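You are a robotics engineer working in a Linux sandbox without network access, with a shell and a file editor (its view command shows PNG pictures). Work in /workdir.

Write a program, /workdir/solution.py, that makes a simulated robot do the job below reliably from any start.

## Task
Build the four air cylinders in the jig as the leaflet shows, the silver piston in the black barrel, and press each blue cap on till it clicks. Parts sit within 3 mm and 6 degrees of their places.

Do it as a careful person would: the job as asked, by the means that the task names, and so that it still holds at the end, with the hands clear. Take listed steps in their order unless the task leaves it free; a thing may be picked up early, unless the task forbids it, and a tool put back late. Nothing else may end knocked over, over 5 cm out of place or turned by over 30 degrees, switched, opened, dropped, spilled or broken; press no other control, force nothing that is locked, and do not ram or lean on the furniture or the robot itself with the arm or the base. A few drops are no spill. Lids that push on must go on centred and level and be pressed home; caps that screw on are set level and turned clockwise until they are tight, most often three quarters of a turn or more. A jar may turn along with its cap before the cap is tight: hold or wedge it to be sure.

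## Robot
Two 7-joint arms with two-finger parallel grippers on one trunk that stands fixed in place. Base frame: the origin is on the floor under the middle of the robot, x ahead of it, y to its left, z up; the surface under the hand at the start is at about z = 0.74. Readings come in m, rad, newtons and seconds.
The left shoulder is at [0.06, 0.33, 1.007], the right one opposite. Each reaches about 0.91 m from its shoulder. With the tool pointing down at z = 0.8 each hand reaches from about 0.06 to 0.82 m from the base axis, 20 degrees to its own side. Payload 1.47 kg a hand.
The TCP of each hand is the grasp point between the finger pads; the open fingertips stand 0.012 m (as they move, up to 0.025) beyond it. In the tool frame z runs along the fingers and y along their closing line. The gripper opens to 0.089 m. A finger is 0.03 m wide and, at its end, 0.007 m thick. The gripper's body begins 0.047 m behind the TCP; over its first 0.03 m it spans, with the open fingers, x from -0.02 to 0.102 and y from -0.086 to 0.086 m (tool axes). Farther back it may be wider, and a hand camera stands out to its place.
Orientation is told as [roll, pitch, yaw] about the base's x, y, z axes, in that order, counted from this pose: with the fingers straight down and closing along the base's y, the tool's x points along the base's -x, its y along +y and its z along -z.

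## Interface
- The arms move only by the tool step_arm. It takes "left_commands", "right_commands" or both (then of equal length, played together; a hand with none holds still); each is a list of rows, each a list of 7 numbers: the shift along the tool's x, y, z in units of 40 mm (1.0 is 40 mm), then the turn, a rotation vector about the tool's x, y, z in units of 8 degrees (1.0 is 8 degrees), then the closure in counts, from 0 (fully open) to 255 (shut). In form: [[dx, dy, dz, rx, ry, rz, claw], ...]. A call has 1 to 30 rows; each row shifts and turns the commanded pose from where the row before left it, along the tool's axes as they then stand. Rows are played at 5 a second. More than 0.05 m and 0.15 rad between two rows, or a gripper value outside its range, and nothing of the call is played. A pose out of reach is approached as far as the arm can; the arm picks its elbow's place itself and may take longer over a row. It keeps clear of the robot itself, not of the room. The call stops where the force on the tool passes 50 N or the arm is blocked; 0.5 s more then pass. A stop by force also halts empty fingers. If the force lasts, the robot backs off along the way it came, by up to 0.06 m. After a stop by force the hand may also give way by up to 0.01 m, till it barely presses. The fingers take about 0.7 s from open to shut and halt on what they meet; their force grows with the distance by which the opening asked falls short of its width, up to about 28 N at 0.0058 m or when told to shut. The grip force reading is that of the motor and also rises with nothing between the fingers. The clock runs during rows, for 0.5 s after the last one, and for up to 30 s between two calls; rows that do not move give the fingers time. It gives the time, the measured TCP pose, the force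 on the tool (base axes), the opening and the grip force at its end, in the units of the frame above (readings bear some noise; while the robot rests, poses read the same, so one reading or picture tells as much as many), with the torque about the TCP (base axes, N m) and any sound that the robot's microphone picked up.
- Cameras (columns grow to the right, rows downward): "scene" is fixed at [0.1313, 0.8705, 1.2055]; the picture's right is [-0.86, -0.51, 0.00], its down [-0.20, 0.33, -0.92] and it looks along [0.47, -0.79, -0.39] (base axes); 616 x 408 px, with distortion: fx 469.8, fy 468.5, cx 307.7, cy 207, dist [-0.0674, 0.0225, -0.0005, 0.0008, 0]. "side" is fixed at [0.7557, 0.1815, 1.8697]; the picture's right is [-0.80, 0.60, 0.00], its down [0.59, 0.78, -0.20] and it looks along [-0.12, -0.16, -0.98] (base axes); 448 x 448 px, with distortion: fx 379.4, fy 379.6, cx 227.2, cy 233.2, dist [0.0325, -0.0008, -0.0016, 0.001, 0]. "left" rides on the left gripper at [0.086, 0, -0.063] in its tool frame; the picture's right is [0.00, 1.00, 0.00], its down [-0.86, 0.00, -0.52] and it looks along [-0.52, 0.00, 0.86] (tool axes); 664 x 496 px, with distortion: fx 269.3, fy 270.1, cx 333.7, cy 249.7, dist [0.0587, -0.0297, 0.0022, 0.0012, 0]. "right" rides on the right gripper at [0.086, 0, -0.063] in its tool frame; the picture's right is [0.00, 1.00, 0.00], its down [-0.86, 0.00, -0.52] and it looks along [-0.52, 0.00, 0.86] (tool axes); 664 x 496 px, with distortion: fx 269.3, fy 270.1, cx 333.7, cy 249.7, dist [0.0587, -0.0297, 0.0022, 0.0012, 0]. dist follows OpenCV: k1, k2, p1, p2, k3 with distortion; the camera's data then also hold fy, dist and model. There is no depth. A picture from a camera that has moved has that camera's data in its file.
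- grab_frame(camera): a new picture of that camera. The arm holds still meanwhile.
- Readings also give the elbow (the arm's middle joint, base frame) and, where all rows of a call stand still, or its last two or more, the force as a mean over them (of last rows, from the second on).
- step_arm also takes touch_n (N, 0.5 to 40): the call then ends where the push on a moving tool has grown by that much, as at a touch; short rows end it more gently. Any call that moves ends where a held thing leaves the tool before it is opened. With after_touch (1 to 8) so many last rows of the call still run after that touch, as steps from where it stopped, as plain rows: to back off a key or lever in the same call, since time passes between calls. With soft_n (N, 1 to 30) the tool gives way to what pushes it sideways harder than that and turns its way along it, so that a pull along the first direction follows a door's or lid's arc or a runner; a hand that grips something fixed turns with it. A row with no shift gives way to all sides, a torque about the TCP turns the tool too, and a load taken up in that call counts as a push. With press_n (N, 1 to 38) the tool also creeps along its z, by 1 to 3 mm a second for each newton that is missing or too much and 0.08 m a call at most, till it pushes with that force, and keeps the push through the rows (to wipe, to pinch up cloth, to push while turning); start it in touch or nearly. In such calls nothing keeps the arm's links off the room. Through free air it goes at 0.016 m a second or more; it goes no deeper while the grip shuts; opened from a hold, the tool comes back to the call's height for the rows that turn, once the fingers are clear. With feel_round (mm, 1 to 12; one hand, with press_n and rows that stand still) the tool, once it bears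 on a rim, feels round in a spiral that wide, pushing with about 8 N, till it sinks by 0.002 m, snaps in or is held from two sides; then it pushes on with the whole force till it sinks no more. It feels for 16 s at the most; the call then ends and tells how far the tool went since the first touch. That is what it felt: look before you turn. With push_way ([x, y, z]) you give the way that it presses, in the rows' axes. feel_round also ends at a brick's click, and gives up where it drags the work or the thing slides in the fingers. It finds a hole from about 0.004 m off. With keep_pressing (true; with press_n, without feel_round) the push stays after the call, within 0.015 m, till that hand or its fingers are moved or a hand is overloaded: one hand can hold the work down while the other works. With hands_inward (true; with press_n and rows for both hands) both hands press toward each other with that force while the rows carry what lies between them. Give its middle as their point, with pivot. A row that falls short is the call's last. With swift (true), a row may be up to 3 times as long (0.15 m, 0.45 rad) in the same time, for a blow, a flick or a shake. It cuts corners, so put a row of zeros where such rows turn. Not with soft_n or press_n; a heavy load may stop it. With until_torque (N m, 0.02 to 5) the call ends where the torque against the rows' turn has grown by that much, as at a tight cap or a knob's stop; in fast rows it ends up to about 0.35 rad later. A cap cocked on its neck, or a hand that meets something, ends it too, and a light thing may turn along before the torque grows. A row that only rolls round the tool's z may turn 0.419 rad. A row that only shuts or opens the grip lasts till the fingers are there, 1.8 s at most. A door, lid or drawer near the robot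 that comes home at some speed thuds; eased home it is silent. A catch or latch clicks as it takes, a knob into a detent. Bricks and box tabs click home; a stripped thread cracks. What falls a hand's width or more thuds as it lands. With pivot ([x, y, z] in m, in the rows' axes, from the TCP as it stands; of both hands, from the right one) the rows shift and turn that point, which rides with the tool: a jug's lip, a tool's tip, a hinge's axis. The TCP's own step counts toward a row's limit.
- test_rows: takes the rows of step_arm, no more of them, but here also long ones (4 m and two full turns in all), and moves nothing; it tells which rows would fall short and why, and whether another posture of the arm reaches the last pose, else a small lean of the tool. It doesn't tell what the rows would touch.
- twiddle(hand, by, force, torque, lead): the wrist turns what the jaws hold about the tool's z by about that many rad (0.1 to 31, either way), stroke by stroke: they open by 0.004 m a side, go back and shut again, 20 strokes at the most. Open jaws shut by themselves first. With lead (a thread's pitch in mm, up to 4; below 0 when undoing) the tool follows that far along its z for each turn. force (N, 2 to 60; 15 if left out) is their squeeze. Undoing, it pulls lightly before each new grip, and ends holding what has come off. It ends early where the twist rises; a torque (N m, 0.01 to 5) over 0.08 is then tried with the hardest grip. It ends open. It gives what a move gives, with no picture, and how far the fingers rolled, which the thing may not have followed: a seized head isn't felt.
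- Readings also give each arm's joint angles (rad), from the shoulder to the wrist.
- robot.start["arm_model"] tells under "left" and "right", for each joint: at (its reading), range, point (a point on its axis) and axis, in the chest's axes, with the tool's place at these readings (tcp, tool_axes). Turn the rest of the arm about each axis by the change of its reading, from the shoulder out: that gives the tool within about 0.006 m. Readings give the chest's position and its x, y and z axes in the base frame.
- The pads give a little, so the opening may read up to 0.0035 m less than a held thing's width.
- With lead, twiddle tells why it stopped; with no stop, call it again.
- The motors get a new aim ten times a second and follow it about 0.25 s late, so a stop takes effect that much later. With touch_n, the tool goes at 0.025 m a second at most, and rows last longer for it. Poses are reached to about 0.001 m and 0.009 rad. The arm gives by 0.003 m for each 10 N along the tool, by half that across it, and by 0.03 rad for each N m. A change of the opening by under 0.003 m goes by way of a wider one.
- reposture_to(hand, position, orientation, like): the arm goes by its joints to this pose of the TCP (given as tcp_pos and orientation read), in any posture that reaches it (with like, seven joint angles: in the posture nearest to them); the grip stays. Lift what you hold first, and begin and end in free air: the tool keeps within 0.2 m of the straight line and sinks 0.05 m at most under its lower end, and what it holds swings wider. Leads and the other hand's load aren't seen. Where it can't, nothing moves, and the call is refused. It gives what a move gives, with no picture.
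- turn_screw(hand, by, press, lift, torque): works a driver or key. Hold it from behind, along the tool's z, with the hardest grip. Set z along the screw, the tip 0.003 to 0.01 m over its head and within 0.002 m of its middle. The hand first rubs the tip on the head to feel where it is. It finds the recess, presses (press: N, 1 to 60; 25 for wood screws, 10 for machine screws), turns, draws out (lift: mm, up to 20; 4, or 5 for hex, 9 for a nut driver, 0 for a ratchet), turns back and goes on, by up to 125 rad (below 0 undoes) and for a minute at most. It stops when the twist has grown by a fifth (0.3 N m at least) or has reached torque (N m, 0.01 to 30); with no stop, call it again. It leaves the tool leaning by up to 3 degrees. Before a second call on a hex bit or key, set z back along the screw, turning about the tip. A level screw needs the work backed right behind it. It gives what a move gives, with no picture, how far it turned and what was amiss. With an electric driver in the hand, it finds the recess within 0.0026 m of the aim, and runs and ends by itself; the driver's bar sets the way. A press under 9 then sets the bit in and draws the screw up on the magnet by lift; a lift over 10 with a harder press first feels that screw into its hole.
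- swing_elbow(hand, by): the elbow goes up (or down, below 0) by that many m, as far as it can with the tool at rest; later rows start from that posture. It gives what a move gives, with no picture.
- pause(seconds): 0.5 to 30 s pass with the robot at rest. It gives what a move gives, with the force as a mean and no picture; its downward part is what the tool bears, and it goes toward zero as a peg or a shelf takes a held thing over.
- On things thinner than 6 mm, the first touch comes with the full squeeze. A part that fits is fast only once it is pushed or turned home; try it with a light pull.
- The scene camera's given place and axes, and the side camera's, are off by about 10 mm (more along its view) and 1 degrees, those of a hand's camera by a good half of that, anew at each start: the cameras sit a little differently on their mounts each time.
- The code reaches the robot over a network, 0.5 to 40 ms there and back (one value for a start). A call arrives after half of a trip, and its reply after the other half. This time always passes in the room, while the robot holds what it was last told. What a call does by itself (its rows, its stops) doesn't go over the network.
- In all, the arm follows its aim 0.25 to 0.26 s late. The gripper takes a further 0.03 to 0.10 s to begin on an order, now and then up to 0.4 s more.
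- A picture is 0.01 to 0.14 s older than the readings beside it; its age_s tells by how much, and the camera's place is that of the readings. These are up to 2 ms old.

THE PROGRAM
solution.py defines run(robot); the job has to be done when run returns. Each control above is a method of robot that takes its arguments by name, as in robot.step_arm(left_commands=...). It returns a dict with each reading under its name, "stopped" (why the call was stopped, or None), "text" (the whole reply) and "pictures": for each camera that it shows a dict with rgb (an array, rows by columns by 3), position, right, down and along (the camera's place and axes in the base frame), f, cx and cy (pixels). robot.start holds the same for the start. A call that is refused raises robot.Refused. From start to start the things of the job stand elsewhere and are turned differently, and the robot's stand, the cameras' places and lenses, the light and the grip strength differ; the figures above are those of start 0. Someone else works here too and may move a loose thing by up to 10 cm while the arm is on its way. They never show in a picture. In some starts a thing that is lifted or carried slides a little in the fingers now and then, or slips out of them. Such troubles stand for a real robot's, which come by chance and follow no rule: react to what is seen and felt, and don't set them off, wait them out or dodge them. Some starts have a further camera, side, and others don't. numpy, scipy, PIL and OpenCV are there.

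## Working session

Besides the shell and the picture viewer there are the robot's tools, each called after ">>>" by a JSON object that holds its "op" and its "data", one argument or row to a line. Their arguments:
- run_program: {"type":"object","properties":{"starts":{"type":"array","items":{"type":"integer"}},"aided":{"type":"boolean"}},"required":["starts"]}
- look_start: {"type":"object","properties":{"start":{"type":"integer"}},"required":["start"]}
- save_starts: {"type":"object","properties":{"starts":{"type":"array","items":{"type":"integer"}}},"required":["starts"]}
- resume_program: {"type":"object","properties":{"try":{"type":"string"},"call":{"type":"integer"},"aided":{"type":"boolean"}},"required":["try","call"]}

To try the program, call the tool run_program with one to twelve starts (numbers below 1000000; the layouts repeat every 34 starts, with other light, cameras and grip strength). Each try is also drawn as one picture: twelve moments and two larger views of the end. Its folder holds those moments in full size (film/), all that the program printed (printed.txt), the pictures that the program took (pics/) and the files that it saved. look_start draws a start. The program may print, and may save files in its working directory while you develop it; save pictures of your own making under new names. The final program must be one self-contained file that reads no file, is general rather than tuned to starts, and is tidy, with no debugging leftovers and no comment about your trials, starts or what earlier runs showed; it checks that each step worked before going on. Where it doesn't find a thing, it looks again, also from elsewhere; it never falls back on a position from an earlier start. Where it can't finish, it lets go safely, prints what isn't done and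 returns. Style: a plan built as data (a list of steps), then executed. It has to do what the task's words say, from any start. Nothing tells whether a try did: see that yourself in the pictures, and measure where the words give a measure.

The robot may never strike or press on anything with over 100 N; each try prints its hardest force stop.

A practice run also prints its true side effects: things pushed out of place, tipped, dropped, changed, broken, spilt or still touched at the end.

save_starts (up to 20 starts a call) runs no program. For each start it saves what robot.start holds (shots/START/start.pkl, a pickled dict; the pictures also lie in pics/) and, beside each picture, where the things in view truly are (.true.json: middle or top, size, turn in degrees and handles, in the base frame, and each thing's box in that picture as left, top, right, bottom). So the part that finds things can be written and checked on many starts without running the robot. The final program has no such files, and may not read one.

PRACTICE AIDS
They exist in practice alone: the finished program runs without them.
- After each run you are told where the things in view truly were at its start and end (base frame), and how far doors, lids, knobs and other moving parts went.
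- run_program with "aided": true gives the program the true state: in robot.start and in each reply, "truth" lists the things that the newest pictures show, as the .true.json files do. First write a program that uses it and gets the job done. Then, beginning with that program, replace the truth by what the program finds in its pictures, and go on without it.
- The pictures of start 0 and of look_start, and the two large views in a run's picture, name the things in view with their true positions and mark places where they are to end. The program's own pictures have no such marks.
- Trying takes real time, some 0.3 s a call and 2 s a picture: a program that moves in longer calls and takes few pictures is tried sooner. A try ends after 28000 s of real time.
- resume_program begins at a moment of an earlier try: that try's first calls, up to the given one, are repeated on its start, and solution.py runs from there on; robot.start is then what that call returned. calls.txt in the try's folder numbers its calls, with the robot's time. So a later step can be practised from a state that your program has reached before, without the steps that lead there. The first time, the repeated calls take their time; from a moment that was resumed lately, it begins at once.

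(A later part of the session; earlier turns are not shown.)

View /tmp/a.png

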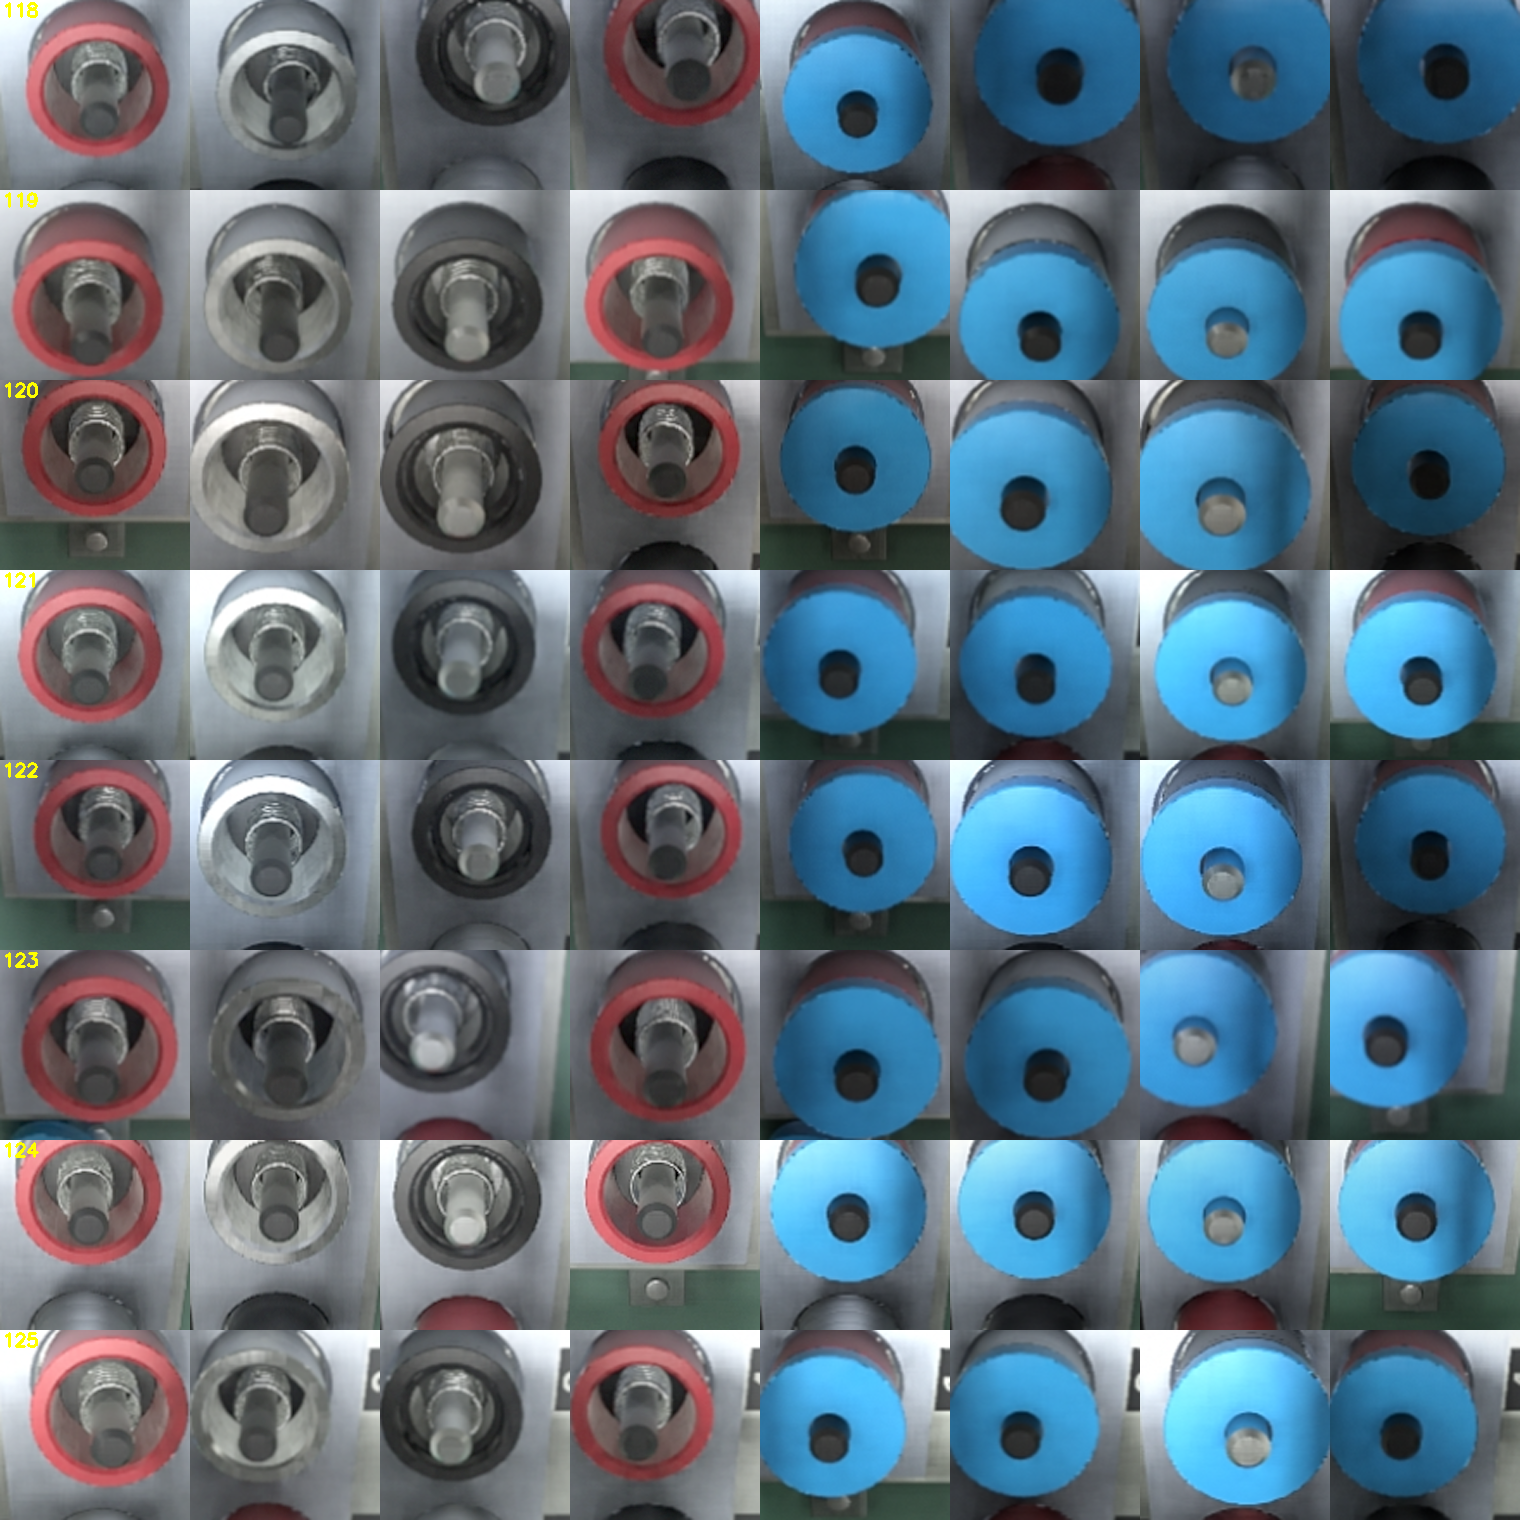

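>>> {"op": "run_program", "data": {
  "starts": [126,127,128,129,130,131]
}}

```text
start 126: the program ran to its end; ended at 734 s after 415 calls; force stops 0; side effects: none; picture: runs/023_start126/film.png
truly, at the start (base frame, m): cylinder barrel middle [0.426, -0.003, 0.757], turned -56.0 degrees; piston rod middle [0.709, -0.272, 0.768], turned 27.0 degrees; return spring middle [0.63, 0.355, 0.754], turned -25.0 degrees; cylinder barrel middle [0.418, -0.171, 0.757], turned -24.0 degrees; piston rod middle [0.91, 0.34, 0.764], turned -57.0 degrees; return spring middle [0.693, -0.078, 0.75], turned -58.0 degrees; cylinder barrel middle [0.369, 0.166, 0.757], turned 44.0 degrees; piston rod middle [0.574, -0.49, 0.764], turned 121.0 degrees; return spring middle [0.492, 0.175, 0.75], turned -93.0 degrees; cylinder barrel middle [0.735, -0.13, 0.757], turned -18.0 degrees; piston rod middle [0.417, 0.069, 0.764], turned 23.0 degrees; return spring middle [0.627, -0.077, 0.75], turned -52.0 degrees; end cap middle [0.73, 0.492, 0.746], turned 11.0 degrees; end cap middle [0.544, -0.251, 0.75], turned -106.0 degrees; end cap middle [0.675, 0.171, 0.746], turned 56.0 degrees; end cap middle [0.615, -0.34, 0.75], turned -24.0 degrees
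truly, at the end (base frame, m): cylinder barrel middle [0.569, 0.099, 0.769], turned -42.0 degrees; piston rod middle [0.567, 0.034, 0.781], turned 56.0 degrees; return spring middle [0.568, -0.032, 0.773], turned -52.0 degrees; cylinder barrel middle [0.568, 0.034, 0.769], turned -10.0 degrees; piston rod middle [0.567, -0.099, 0.781], turned -173.0 degrees; cylinder barrel middle [0.569, -0.033, 0.769], turned 12.0 degrees; piston rod middle [0.569, -0.032, 0.781], turned 166.0 degrees; cylinder barrel middle [0.567, -0.099, 0.769], turned -49.0 degrees; piston rod middle [0.569, 0.1, 0.781], turned 8.0 degrees; end cap middle [0.567, -0.099, 0.79], turned 26.0 degrees; end cap middle [0.568, 0.034, 0.79], turned -31.0 degrees; end cap middle [0.569, 0.099, 0.79], turned 18.0 degrees; end cap middle [0.569, -0.033, 0.79], turned 6.0 degrees; kitting tray middle [0.62, 0.343, 0.746], turned -83.0 degrees; kitting tray middle [0.618, -0.31, 0.746], turned -90.0 degrees
red barrel in pocket 4: the fingers missed the red barrel
blue cap in pocket 1: stopped in row 9 (left hand): the held thing left the tool; the commanded pose is now the measured one
All four cylinders are built.

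start 127: the program ran to its end; ended at 818 s after 431 calls; force stops 0; side effects: none; picture: runs/023_start127/film.png
truly, at the start (base frame, m): cylinder barrel middle [0.693, 0.016, 0.757], turned -92.0 degrees; piston rod middle [0.522, -0.053, 0.764], turned -160.0 degrees; return spring middle [0.789, 0.381, 0.75], turned 143.0 degrees; cylinder barrel middle [0.666, -0.436, 0.761], turned -51.0 degrees; piston rod middle [0.483, 0.121, 0.764], turned 163.0 degrees; return spring middle [0.893, -0.252, 0.75], turned -142.0 degrees; cylinder barrel middle [0.716, 0.173, 0.761], turned -174.0 degrees; piston rod middle [0.675, -0.354, 0.768], turned -27.0 degrees; return spring middle [0.76, 0.201, 0.754], turned -91.0 degrees; cylinder barrel middle [0.756, -0.15, 0.757], turned 68.0 degrees; piston rod middle [0.515, 0.225, 0.764], turned 69.0 degrees; return spring middle [0.683, -0.515, 0.75], turned -109.0 degrees; end cap middle [0.694, 0.269, 0.75], turned -17.0 degrees; end cap middle [0.858, -0.527, 0.746], turned 167.0 degrees; end cap middle [0.601, 0.428, 0.746], turned 62.0 degrees; end cap middle [0.432, -0.34, 0.746], turned 147.0 degrees
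truly, at the end (base frame, m): cylinder barrel middle [0.619, 0.049, 0.769], turned -167.0 degrees; piston rod middle [0.619, 0.049, 0.781], turned -160.0 degrees; return spring middle [0.62, -0.083, 0.773], turned 168.0 degrees; cylinder barrel middle [0.619, -0.017, 0.769], turned -36.0 degrees; piston rod middle [0.619, -0.017, 0.781], turned 148.0 degrees; return spring middle [0.619, -0.146, 0.773], turned -98.0 degrees; cylinder barrel middle [0.619, -0.083, 0.769], turned -155.0 degrees; piston rod middle [0.619, -0.082, 0.781], turned 4.0 degrees; return spring middle [0.621, -0.018, 0.773], turned -126.0 degrees; cylinder barrel middle [0.619, -0.148, 0.769], turned 125.0 degrees; piston rod middle [0.619, -0.148, 0.781], turned 23.0 degrees; return spring middle [0.62, 0.05, 0.773], turned -55.0 degrees; end cap middle [0.619, 0.049, 0.79], turned -46.0 degrees; end cap middle [0.619, -0.148, 0.79], turned -88.0 degrees; end cap middle [0.619, -0.083, 0.79], turned 16.0 degrees; end cap middle [0.619, -0.017, 0.79], turned 177.0 degrees
All four cylinders are built.

start 128: the program ran to its end; ended at 701 s after 411 calls; force stops 0; side effects: none; picture: runs/023_start128/film.png
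truly, at the start (base frame, m): cylinder barrel middle [0.568, 0.199, 0.761], turned 163.0 degrees; piston rod middle [0.74, -0.471, 0.768], turned 178.0 degrees; return spring middle [0.687, 0.055, 0.75], turned -54.0 degrees; cylinder barrel middle [0.736, -0.086, 0.757], turned 167.0 degrees; piston rod middle [0.43, 0.076, 0.764], turned 160.0 degrees; return spring middle [0.739, -0.32, 0.754], turned -91.0 degrees; cylinder barrel middle [0.733, -0.01, 0.757], turned -24.0 degrees; piston rod middle [0.391, -0.36, 0.764], turned 67.0 degrees; return spring middle [0.624, 0.317, 0.754], turned 140.0 degrees; cylinder barrel middle [0.426, -0.13, 0.757], turned 51.0 degrees; piston rod middle [0.642, 0.255, 0.768], turned 59.0 degrees; return spring middle [0.693, -0.475, 0.754], turned 44.0 degrees; end cap middle [0.636, 0.095, 0.746], turned -84.0 degrees; end cap middle [0.546, -0.219, 0.749], turned -67.0 degrees; end cap middle [0.561, 0.282, 0.75], turned -28.0 degrees; end cap middle [0.639, -0.386, 0.75], turned 67.0 degrees
truly, at the end (base frame, m): cylinder barrel middle [0.569, 0.049, 0.769], turned 148.0 degrees; piston rod middle [0.567, -0.149, 0.781], turned -137.0 degrees; return spring middle [0.57, 0.049, 0.773], turned -64.0 degrees; cylinder barrel middle [0.569, -0.017, 0.769], turned -148.0 degrees; piston rod middle [0.569, 0.048, 0.781], turned 145.0 degrees; return spring middle [0.567, -0.148, 0.773], turned -2.0 degrees; cylinder barrel middle [0.569, -0.083, 0.769], turned 35.0 degrees; piston rod middle [0.569, -0.083, 0.781], turned 112.0 degrees; return spring middle [0.569, -0.018, 0.773], turned 112.0 degrees; cylinder barrel middle [0.567, -0.149, 0.769], turned 66.0 degrees; piston rod middle [0.569, -0.017, 0.781], turned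 29.0 degrees; return spring middle [0.569, -0.083, 0.773], turned 52.0 degrees; end cap middle [0.569, 0.049, 0.79], turned -173.0 degrees; end cap middle [0.567, -0.149, 0.79], turned 171.0 degrees; end cap middle [0.569, -0.017, 0.79], turned -57.0 degrees; end cap middle [0.569, -0.083, 0.79], turned 111.0 degrees
All four cylinders are built.

start 129: the program ran to its end; ended at 732 s after 431 calls; force stops 0; side effects: none; picture: runs/023_start129/film.png
truly, at the start (base frame, m): cylinder barrel middle [0.415, 0.316, 0.757], turned 56.0 degrees; piston rod middle [0.689, -0.139, 0.764], turned -8.0 degrees; return spring middle [0.466, 0.137, 0.75], turned 33.0 degrees; cylinder barrel middle [0.63, -0.281, 0.761], turned 142.0 degrees; piston rod middle [0.66, 0.155, 0.764], turned 124.0 degrees; return spring middle [0.481, -0.48, 0.75], turned -129.0 degrees; cylinder barrel middle [0.762, 0.372, 0.757], turned -113.0 degrees; piston rod middle [0.45, -0.072, 0.764], turned -32.0 degrees; return spring middle [0.571, 0.169, 0.752], turned -88.0 degrees; cylinder barrel middle [0.695, -0.039, 0.757], turned -101.0 degrees; piston rod middle [0.455, 0.086, 0.764], turned 60.0 degrees; return spring middle [0.474, -0.26, 0.75], turned -124.0 degrees; end cap middle [0.706, 0.053, 0.746], turned 70.0 degrees; end cap middle [0.383, -0.33, 0.746], turned -61.0 degrees; end cap middle [0.577, 0.242, 0.75], turned -70.0 degrees; end cap middle [0.359, -0.249, 0.746], turned 38.0 degrees
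truly, at the end (base frame, m): cylinder barrel middle [0.568, 0.098, 0.769], turned 26.0 degrees; piston rod middle [0.569, -0.098, 0.781], turned 7.0 degrees; return spring middle [0.567, 0.097, 0.773], turned 21.0 degrees; cylinder barrel middle [0.569, 0.033, 0.769], turned 172.0 degrees; piston rod middle [0.568, 0.098, 0.781], turned 112.0 degrees; return spring middle [0.566, -0.032, 0.773], turned -83.0 degrees; cylinder barrel middle [0.568, -0.032, 0.769], turned 157.0 degrees; piston rod middle [0.567, -0.032, 0.781], turned -11.0 degrees; return spring middle [0.568, -0.098, 0.773], turned 52.0 degrees; cylinder barrel middle [0.568, -0.098, 0.769], turned -85.0 degrees; piston rod middle [0.569, 0.032, 0.781], turned 60.0 degrees; end cap middle [0.568, -0.098, 0.79], turned 115.0 degrees; end cap middle [0.568, -0.032, 0.79], turned -30.0 degrees; end cap middle [0.568, 0.098, 0.79], turned -101.0 degrees; end cap middle [0.569, 0.033, 0.79], turned 53.0 degrees; kitting tray middle [0.618, -0.31, 0.746], turned -90.0 degrees
silver piston in pocket 3: stopped in row 11 (right hand): the held thing left the tool; the commanded pose is now the measured one
All four cylinders are built.

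start 130: the program ran to its end; ended at 842 s after 466 calls; force stops 0; side effects: none; picture: runs/023_start130/film.png
truly, at the start (base frame, m): cylinder barrel middle [0.683, -0.132, 0.757], turned -57.0 degrees; piston rod middle [0.781, -0.399, 0.764], turned 103.0 degrees; return spring middle [0.706, -0.066, 0.75], turned 150.0 degrees; cylinder barrel middle [0.851, -0.325, 0.757], turned 97.0 degrees; piston rod middle [0.468, -0.014, 0.764], turned 42.0 degrees; return spring middle [0.444, -0.419, 0.75], turned -40.0 degrees; cylinder barrel middle [0.435, 0.189, 0.757], turned -10.0 degrees; piston rod middle [0.668, -0.2, 0.764], turned -91.0 degrees; return spring middle [0.781, 0.231, 0.75], turned 125.0 degrees; cylinder barrel middle [0.673, -0.525, 0.757], turned -42.0 degrees; piston rod middle [0.62, 0.293, 0.768], turned 102.0 degrees; return spring middle [0.462, -0.328, 0.75], turned -123.0 degrees; end cap middle [0.589, 0.418, 0.746], turned -139.0 degrees; end cap middle [0.618, -0.338, 0.75], turned 128.0 degrees; end cap middle [0.603, 0.181, 0.75], turned 3.0 degrees; end cap middle [0.354, -0.451, 0.746], turned 124.0 degrees
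truly, at the end (base frame, m): cylinder barrel middle [0.568, 0.05, 0.769], turned -42.0 degrees; piston rod middle [0.569, -0.149, 0.781], turned -137.0 degrees; cylinder barrel middle [0.569, -0.018, 0.769], turned -173.0 degrees; piston rod middle [0.569, 0.05, 0.781], turned 41.0 degrees; cylinder barrel middle [0.569, -0.084, 0.769], turned 14.0 degrees; piston rod middle [0.569, -0.084, 0.781], turned -49.0 degrees; cylinder barrel middle [0.569, -0.149, 0.769], turned 19.0 degrees; piston rod middle [0.569, -0.018, 0.781], turned 73.0 degrees; return spring middle [0.57, -0.017, 0.773], turned -87.0 degrees; end cap middle [0.569, -0.149, 0.79], turned -169.0 degrees; end cap middle [0.569, -0.018, 0.79], turned 159.0 degrees; end cap middle [0.568, 0.05, 0.79], turned -13.0 degrees; end cap middle [0.569, -0.084, 0.79], turned -176.0 degrees; kitting tray middle [0.618, -0.36, 0.746], turned -90.0 degrees; kitting tray middle [0.618, 0.26, 0.746], turned -90.0 degrees
black barrel in pocket 3: stopped in row 19 (left hand): the held thing left the tool; the commanded pose is now the measured one
red barrel in pocket 4: the red barrel is not where it was seen
silver piston in pocket 3: the part slid in the fingers or did not go in
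All four cylinders are built.

start 131: the program ran to its end; ended at 771 s after 417 calls; force stops 0; side effects: none; picture: runs/023_start131/film.png
truly, at the start (base frame, m): cylinder barrel middle [0.455, 0.243, 0.757], turned 34.0 degrees; piston rod middle [0.778, -0.178, 0.764], turned 104.0 degrees; return spring middle [0.734, -0.053, 0.75], turned 159.0 degrees; cylinder barrel middle [0.415, -0.52, 0.757], turned -147.0 degrees; piston rod middle [0.709, 0.004, 0.764], turned -157.0 degrees; return spring middle [0.739, -0.587, 0.75], turned -65.0 degrees; cylinder barrel middle [0.504, 0.151, 0.757], turned 55.0 degrees; piston rod middle [0.5, -0.327, 0.764], turned -51.0 degrees; return spring middle [0.677, 0.111, 0.754], turned -163.0 degrees; cylinder barrel middle [0.621, -0.589, 0.757], turned -52.0 degrees; piston rod middle [0.646, 0.379, 0.764], turned 30.0 degrees; return spring middle [0.755, -0.224, 0.75], turned 48.0 degrees; end cap middle [0.705, 0.413, 0.746], turned 104.0 degrees; end cap middle [0.457, -0.152, 0.746], turned 89.0 degrees; end cap middle [0.562, 0.074, 0.746], turned 101.0 degrees; end cap middle [0.704, -0.179, 0.746], turned -84.0 degrees
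truly, at the end (base frame, m): cylinder barrel middle [0.618, -0.002, 0.769], turned 21.0 degrees; piston rod middle [0.618, -0.198, 0.781], turned 147.0 degrees; return spring middle [0.617, -0.134, 0.773], turned -169.0 degrees; cylinder barrel middle [0.619, -0.067, 0.769], turned -87.0 degrees; piston rod middle [0.619, -0.067, 0.781], turned 158.0 degrees; return spring middle [0.618, -0.198, 0.773], turned 42.0 degrees; cylinder barrel middle [0.618, -0.133, 0.769], turned 40.0 degrees; piston rod middle [0.617, -0.133, 0.781], turned -21.0 degrees; return spring middle [0.619, -0.068, 0.773], turned -160.0 degrees; cylinder barrel middle [0.618, -0.198, 0.769], turned 9.0 degrees; piston rod middle [0.618, -0.002, 0.781], turned 1.0 degrees; return spring middle [0.618, -0.001, 0.773], turned 86.0 degrees; end cap middle [0.619, -0.198, 0.789], turned 45.0 degrees; end cap middle [0.618, -0.002, 0.79], turned 104.0 degrees; end cap middle [0.618, -0.133, 0.79], turned 116.0 degrees; end cap middle [0.619, -0.067, 0.79], turned -23.0 degrees
All four cylinders are built.
```

>>> {"op": "run_program", "data": {
  "starts": [132,133,134,135,136,137]
}}

```text
start 132: the program ran to its end; ended at 693 s after 394 calls; force stops 0; side effects: none; picture: runs/024_start132/film.png
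truly, at the start (base frame, m): cylinder barrel middle [0.727, -0.125, 0.757], turned 115.0 degrees; piston rod middle [0.602, -0.412, 0.768], turned -69.0 degrees; return spring middle [0.422, 0.213, 0.75], turned 142.0 degrees; cylinder barrel middle [0.336, -0.4, 0.757], turned 159.0 degrees; piston rod middle [0.875, 0.184, 0.764], turned -61.0 degrees; return spring middle [0.765, -0.245, 0.75], turned 101.0 degrees; cylinder barrel middle [0.468, 0.432, 0.757], turned 166.0 degrees; piston rod middle [0.803, -0.336, 0.764], turned -20.0 degrees; return spring middle [0.635, 0.216, 0.754], turned 24.0 degrees; cylinder barrel middle [0.659, -0.191, 0.757], turned -63.0 degrees; piston rod middle [0.603, 0.344, 0.768], turned -55.0 degrees; return spring middle [0.435, -0.472, 0.75], turned 51.0 degrees; end cap middle [0.404, 0.087, 0.746], turned 2.0 degrees; end cap middle [0.657, -0.082, 0.746], turned -145.0 degrees; end cap middle [0.677, 0.074, 0.746], turned 103.0 degrees; end cap middle [0.775, -0.522, 0.746], turned 63.0 degrees
truly, at the end (base frame, m): cylinder barrel middle [0.569, -0.149, 0.769], turned 126.0 degrees; piston rod middle [0.569, -0.018, 0.781], turned -25.0 degrees; cylinder barrel middle [0.569, -0.017, 0.769], turned -156.0 degrees; piston rod middle [0.569, -0.148, 0.781], turned -122.0 degrees; cylinder barrel middle [0.569, -0.083, 0.769], turned 121.0 degrees; piston rod middle [0.569, -0.083, 0.781], turned 130.0 degrees; return spring middle [0.569, 0.049, 0.773], turned 21.0 degrees; cylinder barrel middle [0.569, 0.049, 0.769], turned -48.0 degrees; piston rod middle [0.569, 0.049, 0.781], turned -85.0 degrees; return spring middle [0.568, -0.083, 0.773], turned 113.0 degrees; end cap middle [0.569, -0.083, 0.79],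 turned 2.0 degrees; end cap middle [0.569, -0.017, 0.79], turned -101.0 degrees; end cap middle [0.569, 0.049, 0.79], turned 87.0 degrees; end cap middle [0.569, -0.149, 0.79], turned -164.0 degrees; kitting tray middle [0.618, -0.36, 0.746], turned -90.0 degrees; kitting tray middle [0.618, 0.26, 0.746], turned -90.0 degrees
All four cylinders are built.

start 133: the program ran to its end; ended at 919 s after 486 calls; force stops 0; side effects: none; picture: runs/024_start133/film.png
truly, at the start (base frame, m): cylinder barrel middle [0.731, 0.478, 0.757], turned 131.0 degrees; piston rod middle [0.635, -0.337, 0.768], turned 60.0 degrees; return spring middle [0.742, -0.058, 0.75], turned 52.0 degrees; cylinder barrel middle [0.486, -0.274, 0.757], turned 72.0 degrees; piston rod middle [0.776, 0.004, 0.764], turned 135.0 degrees; return spring middle [0.77, -0.386, 0.754], turned 17.0 degrees; cylinder barrel middle [0.599, 0.171, 0.76], turned 168.0 degrees; piston rod middle [0.431, -0.107, 0.764], turned -128.0 degrees; return spring middle [0.818, 0.369, 0.75], turned -50.0 degrees; cylinder barrel middle [0.742, -0.161, 0.757], turned -24.0 degrees; piston rod middle [0.4, 0.098, 0.764], turned -7.0 degrees; return spring middle [0.698, -0.309, 0.754], turned -49.0 degrees; end cap middle [0.678, 0.234, 0.75], turned 99.0 degrees; end cap middle [0.626, -0.484, 0.746], turned -155.0 degrees; end cap middle [0.576, 0.373, 0.75], turned -168.0 degrees; end cap middle [0.859, -0.431, 0.746], turned -117.0 degrees
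truly, at the end (base frame, m): cylinder barrel middle [0.618, 0.099, 0.769], turned 85.0 degrees; piston rod middle [0.619, 0.034, 0.781], turned 90.0 degrees; cylinder barrel middle [0.619, 0.034, 0.769], turned 102.0 degrees; piston rod middle [0.619, -0.099, 0.781], turned 46.0 degrees; return spring middle [0.62, -0.098, 0.773], turned 100.0 degrees; cylinder barrel middle [0.619, -0.033, 0.769], turned 157.0 degrees; piston rod middle [0.619, -0.034, 0.781], turned -127.0 degrees; return spring middle [0.618, -0.033, 0.773], turned -130.0 degrees; cylinder barrel middle [0.619, -0.098, 0.769], turned -10.0 degrees; piston rod middle [0.619, 0.098, 0.781], turned -7.0 degrees; return spring middle [0.619, 0.097, 0.773], turned 25.0 degrees; end cap middle [0.618, 0.099, 0.79], turned 84.0 degrees; end cap middle [0.619, 0.034, 0.79], turned -110.0 degrees; end cap middle [0.619, -0.033, 0.79], turned 103.0 degrees; end cap middle [0.619, -0.098, 0.79], turned -26.0 degrees; kitting tray middle [0.668, 0.31, 0.746], turned -90.0 degrees
black piston in pocket 1: the black piston is not where it was seen
All four cylinders are built.

start 134: the program ran to its end; ended at 690 s after 397 calls; force stops 0; side effects: none; picture: runs/024_start134/film.png
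truly, at the start (base frame, m): cylinder barrel middle [0.661, 0.087, 0.757], turned -152.0 degrees; piston rod middle [0.68, 0.007, 0.764], turned 100.0 degrees; return spring middle [0.464, 0.332, 0.75], turned 70.0 degrees; cylinder barrel middle [0.578, -0.257, 0.761], turned -100.0 degrees; piston rod middle [0.459, 0.484, 0.764], turned -145.0 degrees; return spring middle [0.824, -0.341, 0.75], turned -31.0 degrees; cylinder barrel middle [0.459, 0.239, 0.757], turned -33.0 degrees; piston rod middle [0.635, -0.427, 0.764], turned 18.0 degrees; return spring middle [0.671, 0.418, 0.754], turned 101.0 degrees; cylinder barrel middle [0.674, -0.276, 0.761], turned -140.0 degrees; piston rod middle [0.667, 0.36, 0.768], turned -154.0 degrees; return spring middle [0.741, -0.01, 0.75], turned -31.0 degrees; end cap middle [0.845, 0.449, 0.746], turned -76.0 degrees; end cap middle [0.455, -0.09, 0.746], turned 15.0 degrees; end cap middle [0.549, 0.548, 0.746], turned 12.0 degrees; end cap middle [0.362, -0.138, 0.746], turned 55.0 degrees
truly, at the end (base frame, m): cylinder barrel middle [0.569, 0.148, 0.769], turned -168.0 degrees; piston rod middle [0.569, 0.083, 0.781], turned 100.0 degrees; cylinder barrel middle [0.569, 0.083, 0.769], turned -70.0 degrees; piston rod middle [0.568, -0.048, 0.781], turned 155.0 degrees; return spring middle [0.568, -0.048, 0.773], turned 55.0 degrees; cylinder barrel middle [0.568, 0.017, 0.769], turned -94.0 degrees; piston rod middle [0.569, 0.016, 0.781], turned 63.0 degrees; return spring middle [0.569, 0.081, 0.773], turned 51.0 degrees; cylinder barrel middle [0.569, -0.049, 0.769], turned -110.0 degrees; piston rod middle [0.569, 0.148, 0.781], turned 175.0 degrees; return spring middle [0.569, 0.017, 0.773],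 turned -2.0 degrees; end cap middle [0.569, -0.049, 0.79], turned 151.0 degrees; end cap middle [0.569, 0.148, 0.79], turned 27.0 degrees; end cap middle [0.568, 0.017, 0.79], turned -48.0 degrees; end cap middle [0.569, 0.083, 0.79], turned 55.0 degrees; kitting tray middle [0.618, 0.36, 0.746], turned -90.0 degrees
blue cap in pocket 1: the fingers missed the blue cap
All four cylinders are built.

start 135: the program ran to its end; ended at 676 s after 398 calls; force stops 0; side effects: none; picture: runs/024_start135/film.png
truly, at the start (base frame, m): cylinder barrel middle [0.363, 0.25, 0.757], turned -29.0 degrees; piston rod middle [0.686, 0.151, 0.764], turned -143.0 degrees; return spring middle [0.448, -0.051, 0.75], turned 175.0 degrees; cylinder barrel middle [0.673, -0.09, 0.757], turned -50.0 degrees; piston rod middle [0.442, 0.12, 0.764], turned -41.0 degrees; return spring middle [0.703, -0.434, 0.75], turned 104.0 degrees; cylinder barrel middle [0.528, 0.354, 0.761], turned -117.0 degrees; piston rod middle [0.334, -0.197, 0.764], turned 26.0 degrees; return spring middle [0.861, 0.41, 0.75], turned -21.0 degrees; cylinder barrel middle [0.561, -0.35, 0.761], turned 156.0 degrees; piston rod middle [0.623, 0.41, 0.768], turned -111.0 degrees; return spring middle [0.665, -0.227, 0.754], turned -33.0 degrees; end cap middle [0.665, 0.054, 0.746], turned 128.0 degrees; end cap middle [0.424, -0.302, 0.746], turned 10.0 degrees; end cap middle [0.523, 0.518, 0.746], turned -176.0 degrees; end cap middle [0.882, -0.215, 0.746], turned 137.0 degrees
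truly, at the end (base frame, m): cylinder barrel middle [0.568, 0.148, 0.769], turned -45.0 degrees; piston rod middle [0.568, 0.148, 0.781], turned -158.0 degrees; return spring middle [0.567, 0.149, 0.773], turned 170.0 degrees; cylinder barrel middle [0.568, 0.084, 0.769], turned -19.0 degrees; piston rod middle [0.568, 0.084, 0.781], turned -56.0 degrees; return spring middle [0.569, 0.015, 0.773], turned 155.0 degrees; cylinder barrel middle [0.568, 0.016, 0.769], turned 156.0 degrees; piston rod middle [0.569, 0.016, 0.781], turned 27.0 degrees; return spring middle [0.568, -0.05, 0.773], turned -170.0 degrees; cylinder barrel middle [0.569, -0.049, 0.769], turned 157.0 degrees; piston rod middle [0.568, -0.05, 0.781], turned -156.0 degrees; return spring middle [0.568, 0.084, 0.773], turned -14.0 degrees; end cap middle [0.568, 0.148, 0.79], turned 112.0 degrees; end cap middle [0.568, 0.084, 0.79], turned 41.0 degrees; end cap middle [0.568, 0.016, 0.79], turned 154.0 degrees; end cap middle [0.569, -0.049, 0.79], turned -164.0 degrees
silver barrel in pocket 2: the silver barrel is not where it was seen
All four cylinders are built.

start 136: the program ran to its end; ended at 738 s after 413 calls; force stops 0; side effects: none; picture: runs/024_start136/film.png
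truly, at the start (base frame, m): cylinder barrel middle [0.646, 0.213, 0.757], turned 160.0 degrees; piston rod middle [0.76, -0.399, 0.764], turned 71.0 degrees; return spring middle [0.505, 0.163, 0.75], turned 160.0 degrees; cylinder barrel middle [0.483, -0.346, 0.757], turned 128.0 degrees; piston rod middle [0.792, 0.457, 0.764], turned -39.0 degrees; return spring middle [0.415, -0.195, 0.75], turned 16.0 degrees; cylinder barrel middle [0.41, 0.369, 0.757], turned 37.0 degrees; piston rod middle [0.676, -0.331, 0.768], turned -82.0 degrees; return spring middle [0.657, 0.375, 0.754], turned 155.0 degrees; cylinder barrel middle [0.697, -0.412, 0.757], turned 105.0 degrees; piston rod middle [0.647, 0.288, 0.768], turned -46.0 degrees; return spring middle [0.373, -0.055, 0.75], turned -144.0 degrees; end cap middle [0.821, 0.318, 0.746], turned -164.0 degrees; end cap middle [0.681, 0.033, 0.746], turned -142.0 degrees; end cap middle [0.727, 0.185, 0.746], turned -160.0 degrees; end cap middle [0.472, -0.082, 0.746], turned -155.0 degrees
truly, at the end (base frame, m): cylinder barrel middle [0.569, 0.149, 0.769], turned 158.0 degrees; piston rod middle [0.569, 0.083, 0.781], turned 116.0 degrees; return spring middle [0.569, -0.048, 0.773], turned 69.0 degrees; cylinder barrel middle [0.569, 0.083, 0.769], turned 158.0 degrees; piston rod middle [0.569, -0.048, 0.781], turned -159.0 degrees; cylinder barrel middle [0.569, 0.016, 0.769], turned -8.0 degrees; piston rod middle [0.568, 0.016, 0.781], turned -51.0 degrees; return spring middle [0.569, 0.148, 0.773], turned 129.0 degrees; cylinder barrel middle [0.568, -0.048, 0.769], turned 104.0 degrees; piston rod middle [0.569, 0.15, 0.781], turned -67.0 degrees; return spring middle [0.569, 0.084, 0.773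], turned -121.0 degrees; end cap middle [0.568, -0.048, 0.79], turned -74.0 degrees; end cap middle [0.569, 0.083, 0.79], turned -142.0 degrees; end cap middle [0.569, 0.149, 0.79], turned -174.0 degrees; end cap middle [0.569, 0.016, 0.79], turned -110.0 degrees; kitting tray middle [0.618, 0.36, 0.746], turned -90.0 degrees
black piston in pocket 1: the black piston is not where it was seen
All four cylinders are built.

start 137: the program ran to its end; ended at 642 s after 391 calls; force stops 0; side effects: none; picture: runs/024_start137/film.png
truly, at the start (base frame, m): cylinder barrel middle [0.431, 0.183, 0.761], turned 109.0 degrees; piston rod middle [0.647, -0.325, 0.764], turned -68.0 degrees; return spring middle [0.631, -0.23, 0.75], turned 142.0 degrees; cylinder barrel middle [0.632, -0.462, 0.761], turned 163.0 degrees; piston rod middle [0.457, -0.147, 0.764], turned -85.0 degrees; return spring middle [0.707, -0.436, 0.754], turned 108.0 degrees; cylinder barrel middle [0.447, 0.118, 0.761], turned -7.0 degrees; piston rod middle [0.617, -0.559, 0.768], turned 136.0 degrees; return spring middle [0.639, -0.025, 0.75], turned 103.0 degrees; cylinder barrel middle [0.418, -0.446, 0.757], turned 171.0 degrees; piston rod middle [0.759, -0.065, 0.764], turned 11.0 degrees; return spring middle [0.721, -0.475, 0.754], turned -61.0 degrees; end cap middle [0.668, -0.157, 0.746], turned 91.0 degrees; end cap middle [0.691, -0.234, 0.746], turned -161.0 degrees; end cap middle [0.67, -0.088, 0.746], turned 121.0 degrees; end cap middle [0.69, -0.635, 0.746], turned -46.0 degrees
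truly, at the end (base frame, m): cylinder barrel middle [0.569, -0.249, 0.769], turned 141.0 degrees; piston rod middle [0.569, -0.117, 0.781], turned -38.0 degrees; cylinder barrel middle [0.569, -0.117, 0.769], turned -152.0 degrees; piston rod middle [0.569, -0.051, 0.781], turned -71.0 degrees; return spring middle [0.569, -0.182, 0.773], turned -162.0 degrees; cylinder barrel middle [0.568, -0.182, 0.769], turned -67.0 degrees; piston rod middle [0.569, -0.182, 0.781], turned -164.0 degrees; return spring middle [0.569, -0.051, 0.773], turned 175.0 degrees; cylinder barrel middle [0.569, -0.051, 0.769], turned -144.0 degrees; piston rod middle [0.569, -0.248, 0.781], turned 55.0 degrees; return spring middle [0.57, -0.247, 0.773], turned 50.0 degrees; end cap middle [0.569, -0.117, 0.79], turned 105.0 degrees; end cap middle [0.568, -0.182, 0.79], turned -131.0 degrees; end cap middle [0.569, -0.051, 0.79], turned 136.0 degrees; end cap middle [0.569, -0.249, 0.79], turned 15.0 degrees; kitting tray middle [0.618, -0.46, 0.746], turned -90.0 degrees
red barrel in pocket 4: the red barrel slipped out
All four cylinders are built.
```

>>> {"op": "run_program", "data": {
  "starts": [139,140,141,142,143,144]
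}}

```text
start 139: the program ran to its end; ended at 790 s after 432 calls; force stops 0; side effects: none; picture: runs/025_start139/film.png
truly, at the start (base frame, m): cylinder barrel middle [0.715, 0.144, 0.757], turned -7.0 degrees; piston rod middle [0.771, -0.131, 0.764], turned 168.0 degrees; return spring middle [0.706, 0.049, 0.75], turned -176.0 degrees; cylinder barrel middle [0.498, -0.078, 0.757], turned 175.0 degrees; piston rod middle [0.451, 0.051, 0.764], turned 59.0 degrees; return spring middle [0.741, 0.004, 0.75], turned -10.0 degrees; cylinder barrel middle [0.609, 0.494, 0.757], turned -134.0 degrees; piston rod middle [0.717, -0.352, 0.768], turned -144.0 degrees; return spring middle [0.541, 0.136, 0.75], turned 164.0 degrees; cylinder barrel middle [0.606, -0.352, 0.761], turned -91.0 degrees; piston rod middle [0.483, 0.291, 0.764], turned -64.0 degrees; return spring middle [0.693, -0.018, 0.75], turned -49.0 degrees; end cap middle [0.891, 0.252, 0.746], turned -171.0 degrees; end cap middle [0.525, 0.064, 0.746], turned 174.0 degrees; end cap middle [0.86, 0.322, 0.746], turned 80.0 degrees; end cap middle [0.546, -0.239, 0.75], turned -107.0 degrees
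truly, at the end (base frame, m): cylinder barrel middle [0.617, 0.099, 0.769], turned -21.0 degrees; piston rod middle [0.619, -0.098, 0.781], turned -101.0 degrees; return spring middle [0.619, 0.031, 0.773], turned 162.0 degrees; cylinder barrel middle [0.619, 0.033, 0.769], turned 175.0 degrees; piston rod middle [0.617, 0.099, 0.781], turned 60.0 degrees; return spring middle [0.62, -0.097, 0.773], turned -83.0 degrees; cylinder barrel middle [0.619, -0.033, 0.769], turned 180.0 degrees; piston rod middle [0.619, -0.034, 0.781], turned -113.0 degrees; return spring middle [0.616, 0.098, 0.773], turned 92.0 degrees; cylinder barrel middle [0.619, -0.098, 0.769], turned -57.0 degrees; piston rod middle [0.618, 0.032, 0.781], turned -95.0 degrees; return spring middle [0.618, -0.033, 0.773], turned 15.0 degrees; end cap middle [0.619, -0.033, 0.79], turned 134.0 degrees; end cap middle [0.617, 0.099, 0.79], turned -111.0 degrees; end cap middle [0.619, 0.033, 0.79], turned -12.0 degrees; end cap middle [0.619, -0.098, 0.79], turned -64.0 degrees
blue cap in pocket 3: the blue cap slipped out
All four cylinders are built.

start 140: the program ran to its end; ended at 760 s after 427 calls; force stops 0; side effects: none; picture: runs/025_start140/film.png
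truly, at the start (base frame, m): cylinder barrel middle [0.588, 0.379, 0.757], turned -36.0 degrees; piston rod middle [0.4, -0.171, 0.764], turned -91.0 degrees; return spring middle [0.731, -0.048, 0.75], turned 34.0 degrees; cylinder barrel middle [0.552, -0.454, 0.761], turned 64.0 degrees; piston rod middle [0.801, 0.215, 0.764], turned 132.0 degrees; return spring middle [0.79, -0.362, 0.75], turned -54.0 degrees; cylinder barrel middle [0.686, 0.044, 0.757], turned 120.0 degrees; piston rod middle [0.865, -0.505, 0.764], turned 40.0 degrees; return spring middle [0.445, 0.084, 0.75], turned 76.0 degrees; cylinder barrel middle [0.505, -0.595, 0.757], turned 130.0 degrees; piston rod middle [0.544, 0.079, 0.764], turned -51.0 degrees; return spring middle [0.634, -0.107, 0.75], turned -99.0 degrees; end cap middle [0.61, 0.156, 0.75], turned -9.0 degrees; end cap middle [0.442, -0.039, 0.746], turned -50.0 degrees; end cap middle [0.66, -0.05, 0.746], turned 136.0 degrees; end cap middle [0.323, -0.414, 0.746], turned -159.0 degrees
truly, at the end (base frame, m): cylinder barrel middle [0.568, -0.002, 0.769], turned -81.0 degrees; piston rod middle [0.569, -0.066, 0.781], turned -77.0 degrees; return spring middle [0.569, -0.133, 0.773], turned -51.0 degrees; cylinder barrel middle [0.569, -0.067, 0.769], turned 108.0 degrees; piston rod middle [0.569, -0.198, 0.781], turned -123.0 degrees; return spring middle [0.569, -0.197, 0.773], turned 14.0 degrees; cylinder barrel middle [0.568, -0.133, 0.769], turned 105.0 degrees; piston rod middle [0.568, -0.133, 0.781], turned 146.0 degrees; return spring middle [0.568, -0.002, 0.773], turned 83.0 degrees; cylinder barrel middle [0.568, -0.198, 0.769], turned -170.0 degrees; piston rod middle [0.568, -0.002, 0.781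], turned -51.0 degrees; return spring middle [0.568, -0.066, 0.773], turned -20.0 degrees; end cap middle [0.568, -0.133, 0.79], turned -23.0 degrees; end cap middle [0.568, -0.002, 0.79], turned -35.0 degrees; end cap middle [0.569, -0.067, 0.79], turned 165.0 degrees; end cap middle [0.568, -0.198, 0.79], turned -113.0 degrees
black piston in pocket 2: the black piston is not where it was seen
All four cylinders are built.

start 141: the program ran to its end; ended at 701 s after 411 calls; force stops 0; side effects: none; picture: runs/025_start141/film.png
truly, at the start (base frame, m): cylinder barrel middle [0.641, 0.27, 0.761], turned 178.0 degrees; piston rod middle [0.459, -0.23, 0.764], turned 126.0 degrees; return spring middle [0.465, -0.134, 0.75], turned -159.0 degrees; cylinder barrel middle [0.587, -0.38, 0.761], turned 179.0 degrees; piston rod middle [0.67, -0.035, 0.764], turned 106.0 degrees; return spring middle [0.683, -0.091, 0.75], turned 147.0 degrees; cylinder barrel middle [0.688, 0.038, 0.757], turned 126.0 degrees; piston rod middle [0.334, -0.348, 0.764], turned -158.0 degrees; return spring middle [0.45, 0.352, 0.75], turned 137.0 degrees; cylinder barrel middle [0.627, -0.316, 0.761], turned 81.0 degrees; piston rod middle [0.548, 0.364, 0.764], turned -8.0 degrees; return spring middle [0.758, -0.554, 0.75], turned 98.0 degrees; end cap middle [0.723, 0.393, 0.746], turned -139.0 degrees; end cap middle [0.661, -0.197, 0.746], turned -58.0 degrees; end cap middle [0.451, 0.081, 0.746], turned 70.0 degrees; end cap middle [0.421, -0.552, 0.746], turned -117.0 degrees
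truly, at the end (base frame, m): cylinder barrel middle [0.569, -0.001, 0.769], turned 148.0 degrees; piston rod middle [0.569, -0.067, 0.781], turned 140.0 degrees; return spring middle [0.569, -0.068, 0.773], turned -145.0 degrees; cylinder barrel middle [0.569, -0.067, 0.769], turned -136.0 degrees; piston rod middle [0.569, -0.001, 0.781], turned 105.0 degrees; cylinder barrel middle [0.568, -0.133, 0.769], turned 110.0 degrees; piston rod middle [0.569, -0.132, 0.781], turned -129.0 degrees; return spring middle [0.567, -0.132, 0.773], turned 106.0 degrees; cylinder barrel middle [0.568, -0.199, 0.769], turned 143.0 degrees; piston rod middle [0.568, -0.198, 0.781], turned -69.0 degrees; return spring middle [0.567, -0.198, 0.773], turned -141.0 degrees; end cap middle [0.568, -0.199, 0.79], turned 146.0 degrees; end cap middle [0.569, -0.067, 0.79], turned -15.0 degrees; end cap middle [0.569, -0.001, 0.79], turned 70.0 degrees; end cap middle [0.568, -0.133, 0.79], turned -58.0 degrees; kitting tray middle [0.635, -0.407, 0.746], turned -90.0 degrees
red barrel in pocket 4: the fingers missed the red barrel
All four cylinders are built.

start 142: the program ran to its end; ended at 802 s after 449 calls; force stops 0; side effects: none; picture: runs/025_start142/film.png
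truly, at the start (base frame, m): cylinder barrel middle [0.631, 0.349, 0.757], turned 94.0 degrees; piston rod middle [0.726, -0.151, 0.764], turned 51.0 degrees; return spring middle [0.484, -0.042, 0.75], turned 130.0 degrees; cylinder barrel middle [0.558, -0.503, 0.761], turned -161.0 degrees; piston rod middle [0.78, 0.286, 0.764], turned 119.0 degrees; return spring middle [0.636, 0.053, 0.75], turned -175.0 degrees; cylinder barrel middle [0.429, 0.187, 0.757], turned -88.0 degrees; piston rod middle [0.463, -0.126, 0.764], turned -96.0 degrees; return spring middle [0.743, -0.094, 0.75], turned 91.0 degrees; cylinder barrel middle [0.579, -0.409, 0.761], turned -47.0 degrees; piston rod middle [0.584, 0.125, 0.768], turned 80.0 degrees; return spring middle [0.85, -0.373, 0.75], turned -120.0 degrees; end cap middle [0.475, 0.049, 0.746], turned 102.0 degrees; end cap middle [0.67, -0.438, 0.75], turned -62.0 degrees; end cap middle [0.57, 0.193, 0.75], turned 92.0 degrees; end cap middle [0.699, -0.264, 0.746], turned -173.0 degrees
truly, at the end (base frame, m): cylinder barrel middle [0.569, -0.199, 0.769], turned 65.0 degrees; piston rod middle [0.568, -0.066, 0.781], turned 65.0 degrees; cylinder barrel middle [0.568, -0.067, 0.769], turned -116.0 degrees; piston rod middle [0.569, -0.198, 0.781], turned 14.0 degrees; cylinder barrel middle [0.569, -0.134, 0.769], turned -101.0 degrees; piston rod middle [0.569, -0.134, 0.781], turned -81.0 degrees; cylinder barrel middle [0.568, -0.001, 0.769], turned -3.0 degrees; piston rod middle [0.568, -0.001, 0.781], turned 59.0 degrees; return spring middle [0.569, -0.197, 0.773], turned -25.0 degrees; end cap middle [0.568, -0.001, 0.79], turned 73.0 degrees; end cap middle [0.569, -0.199, 0.79], turned -3.0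 degrees; end cap middle [0.569, -0.134, 0.79], turned 76.0 degrees; end cap middle [0.568, -0.067, 0.79], turned -142.0 degrees; kitting tray middle [0.594, -0.437, 0.746], turned -80.0 degrees; kitting tray middle [0.613, 0.211, 0.746], turned -88.0 degrees
black barrel in pocket 3: the part slid in the fingers or did not go in
spring in pocket 3: the fingers missed the silver spring
All four cylinders are built.

start 143: the program ran to its end; ended at 697 s after 406 calls; force stops 0; side effects: none; picture: runs/025_start143/film.png
truly, at the start (base frame, m): cylinder barrel middle [0.336, 0.235, 0.757], turned 127.0 degrees; piston rod middle [0.779, -0.416, 0.764], turned -143.0 degrees; return spring middle [0.675, 0.299, 0.754], turned -89.0 degrees; cylinder barrel middle [0.437, -0.104, 0.757], turned 138.0 degrees; piston rod middle [0.649, 0.236, 0.768], turned -178.0 degrees; return spring middle [0.725, -0.069, 0.75], turned -151.0 degrees; cylinder barrel middle [0.849, 0.335, 0.757], turned -166.0 degrees; piston rod middle [0.717, -0.121, 0.764], turned -154.0 degrees; return spring middle [0.55, 0.289, 0.754], turned -115.0 degrees; cylinder barrel middle [0.362, -0.314, 0.757], turned 21.0 degrees; piston rod middle [0.596, 0.112, 0.764], turned -105.0 degrees; return spring middle [0.628, -0.295, 0.754], turned 76.0 degrees; end cap middle [0.681, 0.099, 0.746], turned -160.0 degrees; end cap middle [0.687, -0.548, 0.746], turned -178.0 degrees; end cap middle [0.632, 0.034, 0.746], turned -171.0 degrees; end cap middle [0.684, -0.414, 0.75], turned -153.0 degrees
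truly, at the end (base frame, m): cylinder barrel middle [0.568, 0.048, 0.769], turned 112.0 degrees; piston rod middle [0.569, -0.15, 0.781], turned -25.0 degrees; return spring middle [0.568, -0.083, 0.773], turned -135.0 degrees; cylinder barrel middle [0.569, -0.017, 0.769], turned 153.0 degrees; piston rod middle [0.569, -0.017, 0.781], turned 152.0 degrees; return spring middle [0.569, -0.151, 0.773], turned 159.0 degrees; cylinder barrel middle [0.568, -0.083, 0.769], turned 134.0 degrees; piston rod middle [0.568, -0.083, 0.781], turned 162.0 degrees; cylinder barrel middle [0.569, -0.149, 0.769], turned 50.0 degrees; piston rod middle [0.568, 0.049, 0.781], turned -119.0 degrees; return spring middle [0.567, -0.018, 0.773], turned 105.0 degrees; end cap middle [0.568, 0.048, 0.79], turned -175.0 degrees; end cap middle [0.569, -0.149, 0.79], turned -133.0 degrees; end cap middle [0.569, -0.017, 0.79], turned 101.0 degrees; end cap middle [0.568, -0.083, 0.79], turned -107.0 degrees; kitting tray middle [0.618, -0.36, 0.746], turned -90.0 degrees
black piston in pocket 2: the black piston is not where it was seen
All four cylinders are built.

start 144: the program ran to its end; ended at 670 s after 392 calls; force stops 0; side effects: none; picture: runs/025_start144/film.png
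truly, at the start (base frame, m): cylinder barrel middle [0.613, 0.098, 0.761], turned 166.0 degrees; piston rod middle [0.707, -0.091, 0.764], turned -104.0 degrees; return spring middle [0.722, -0.025, 0.75], turned -63.0 degrees; cylinder barrel middle [0.444, -0.219, 0.757], turned 152.0 degrees; piston rod middle [0.626, -0.078, 0.764], turned 174.0 degrees; return spring middle [0.543, -0.492, 0.754], turned -63.0 degrees; cylinder barrel middle [0.678, 0.153, 0.761], turned -135.0 degrees; piston rod middle [0.651, -0.503, 0.768], turned 58.0 degrees; return spring middle [0.374, 0.117, 0.75], turned 60.0 degrees; cylinder barrel middle [0.646, -0.319, 0.757], turned -128.0 degrees; piston rod middle [0.665, 0.067, 0.768], turned -89.0 degrees; return spring middle [0.651, -0.247, 0.75], turned -128.0 degrees; end cap middle [0.786, 0.295, 0.746], turned 150.0 degrees; end cap middle [0.732, -0.2, 0.746], turned -166.0 degrees; end cap middle [0.751, 0.028, 0.746], turned 9.0 degrees; end cap middle [0.368, -0.157, 0.746], turned 71.0 degrees
truly, at the end (base frame, m): cylinder barrel middle [0.568, -0.05, 0.769], turned 151.0 degrees; piston rod middle [0.568, -0.249, 0.781], turned -89.0 degrees; return spring middle [0.568, -0.249, 0.773], turned -18.0 degrees; cylinder barrel middle [0.569, -0.117, 0.769], turned 168.0 degrees; piston rod middle [0.568, -0.05, 0.781], turned -171.0 degrees; return spring middle [0.569, -0.183, 0.773], turned -18.0 degrees; cylinder barrel middle [0.569, -0.183, 0.769], turned 180.0 degrees; cylinder barrel middle [0.568, -0.249, 0.769], turned -98.0 degrees; piston rod middle [0.569, -0.117, 0.781], turned -102.0 degrees; return spring middle [0.568, -0.05, 0.773], turned -95.0 degrees; end cap middle [0.569, -0.183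, 0.79], turned 45.0 degrees; end cap middle [0.569, -0.117, 0.79], turned 149.0 degrees; end cap middle [0.568, -0.249, 0.79], turned 70.0 degrees; end cap middle [0.568, -0.05, 0.79], turned 72.0 degrees; kitting tray middle [0.572, -0.513, 0.746], turned -74.0 degrees; kitting tray middle [0.618, 0.16, 0.746], turned -90.0 degrees
All four cylinders are built.
```

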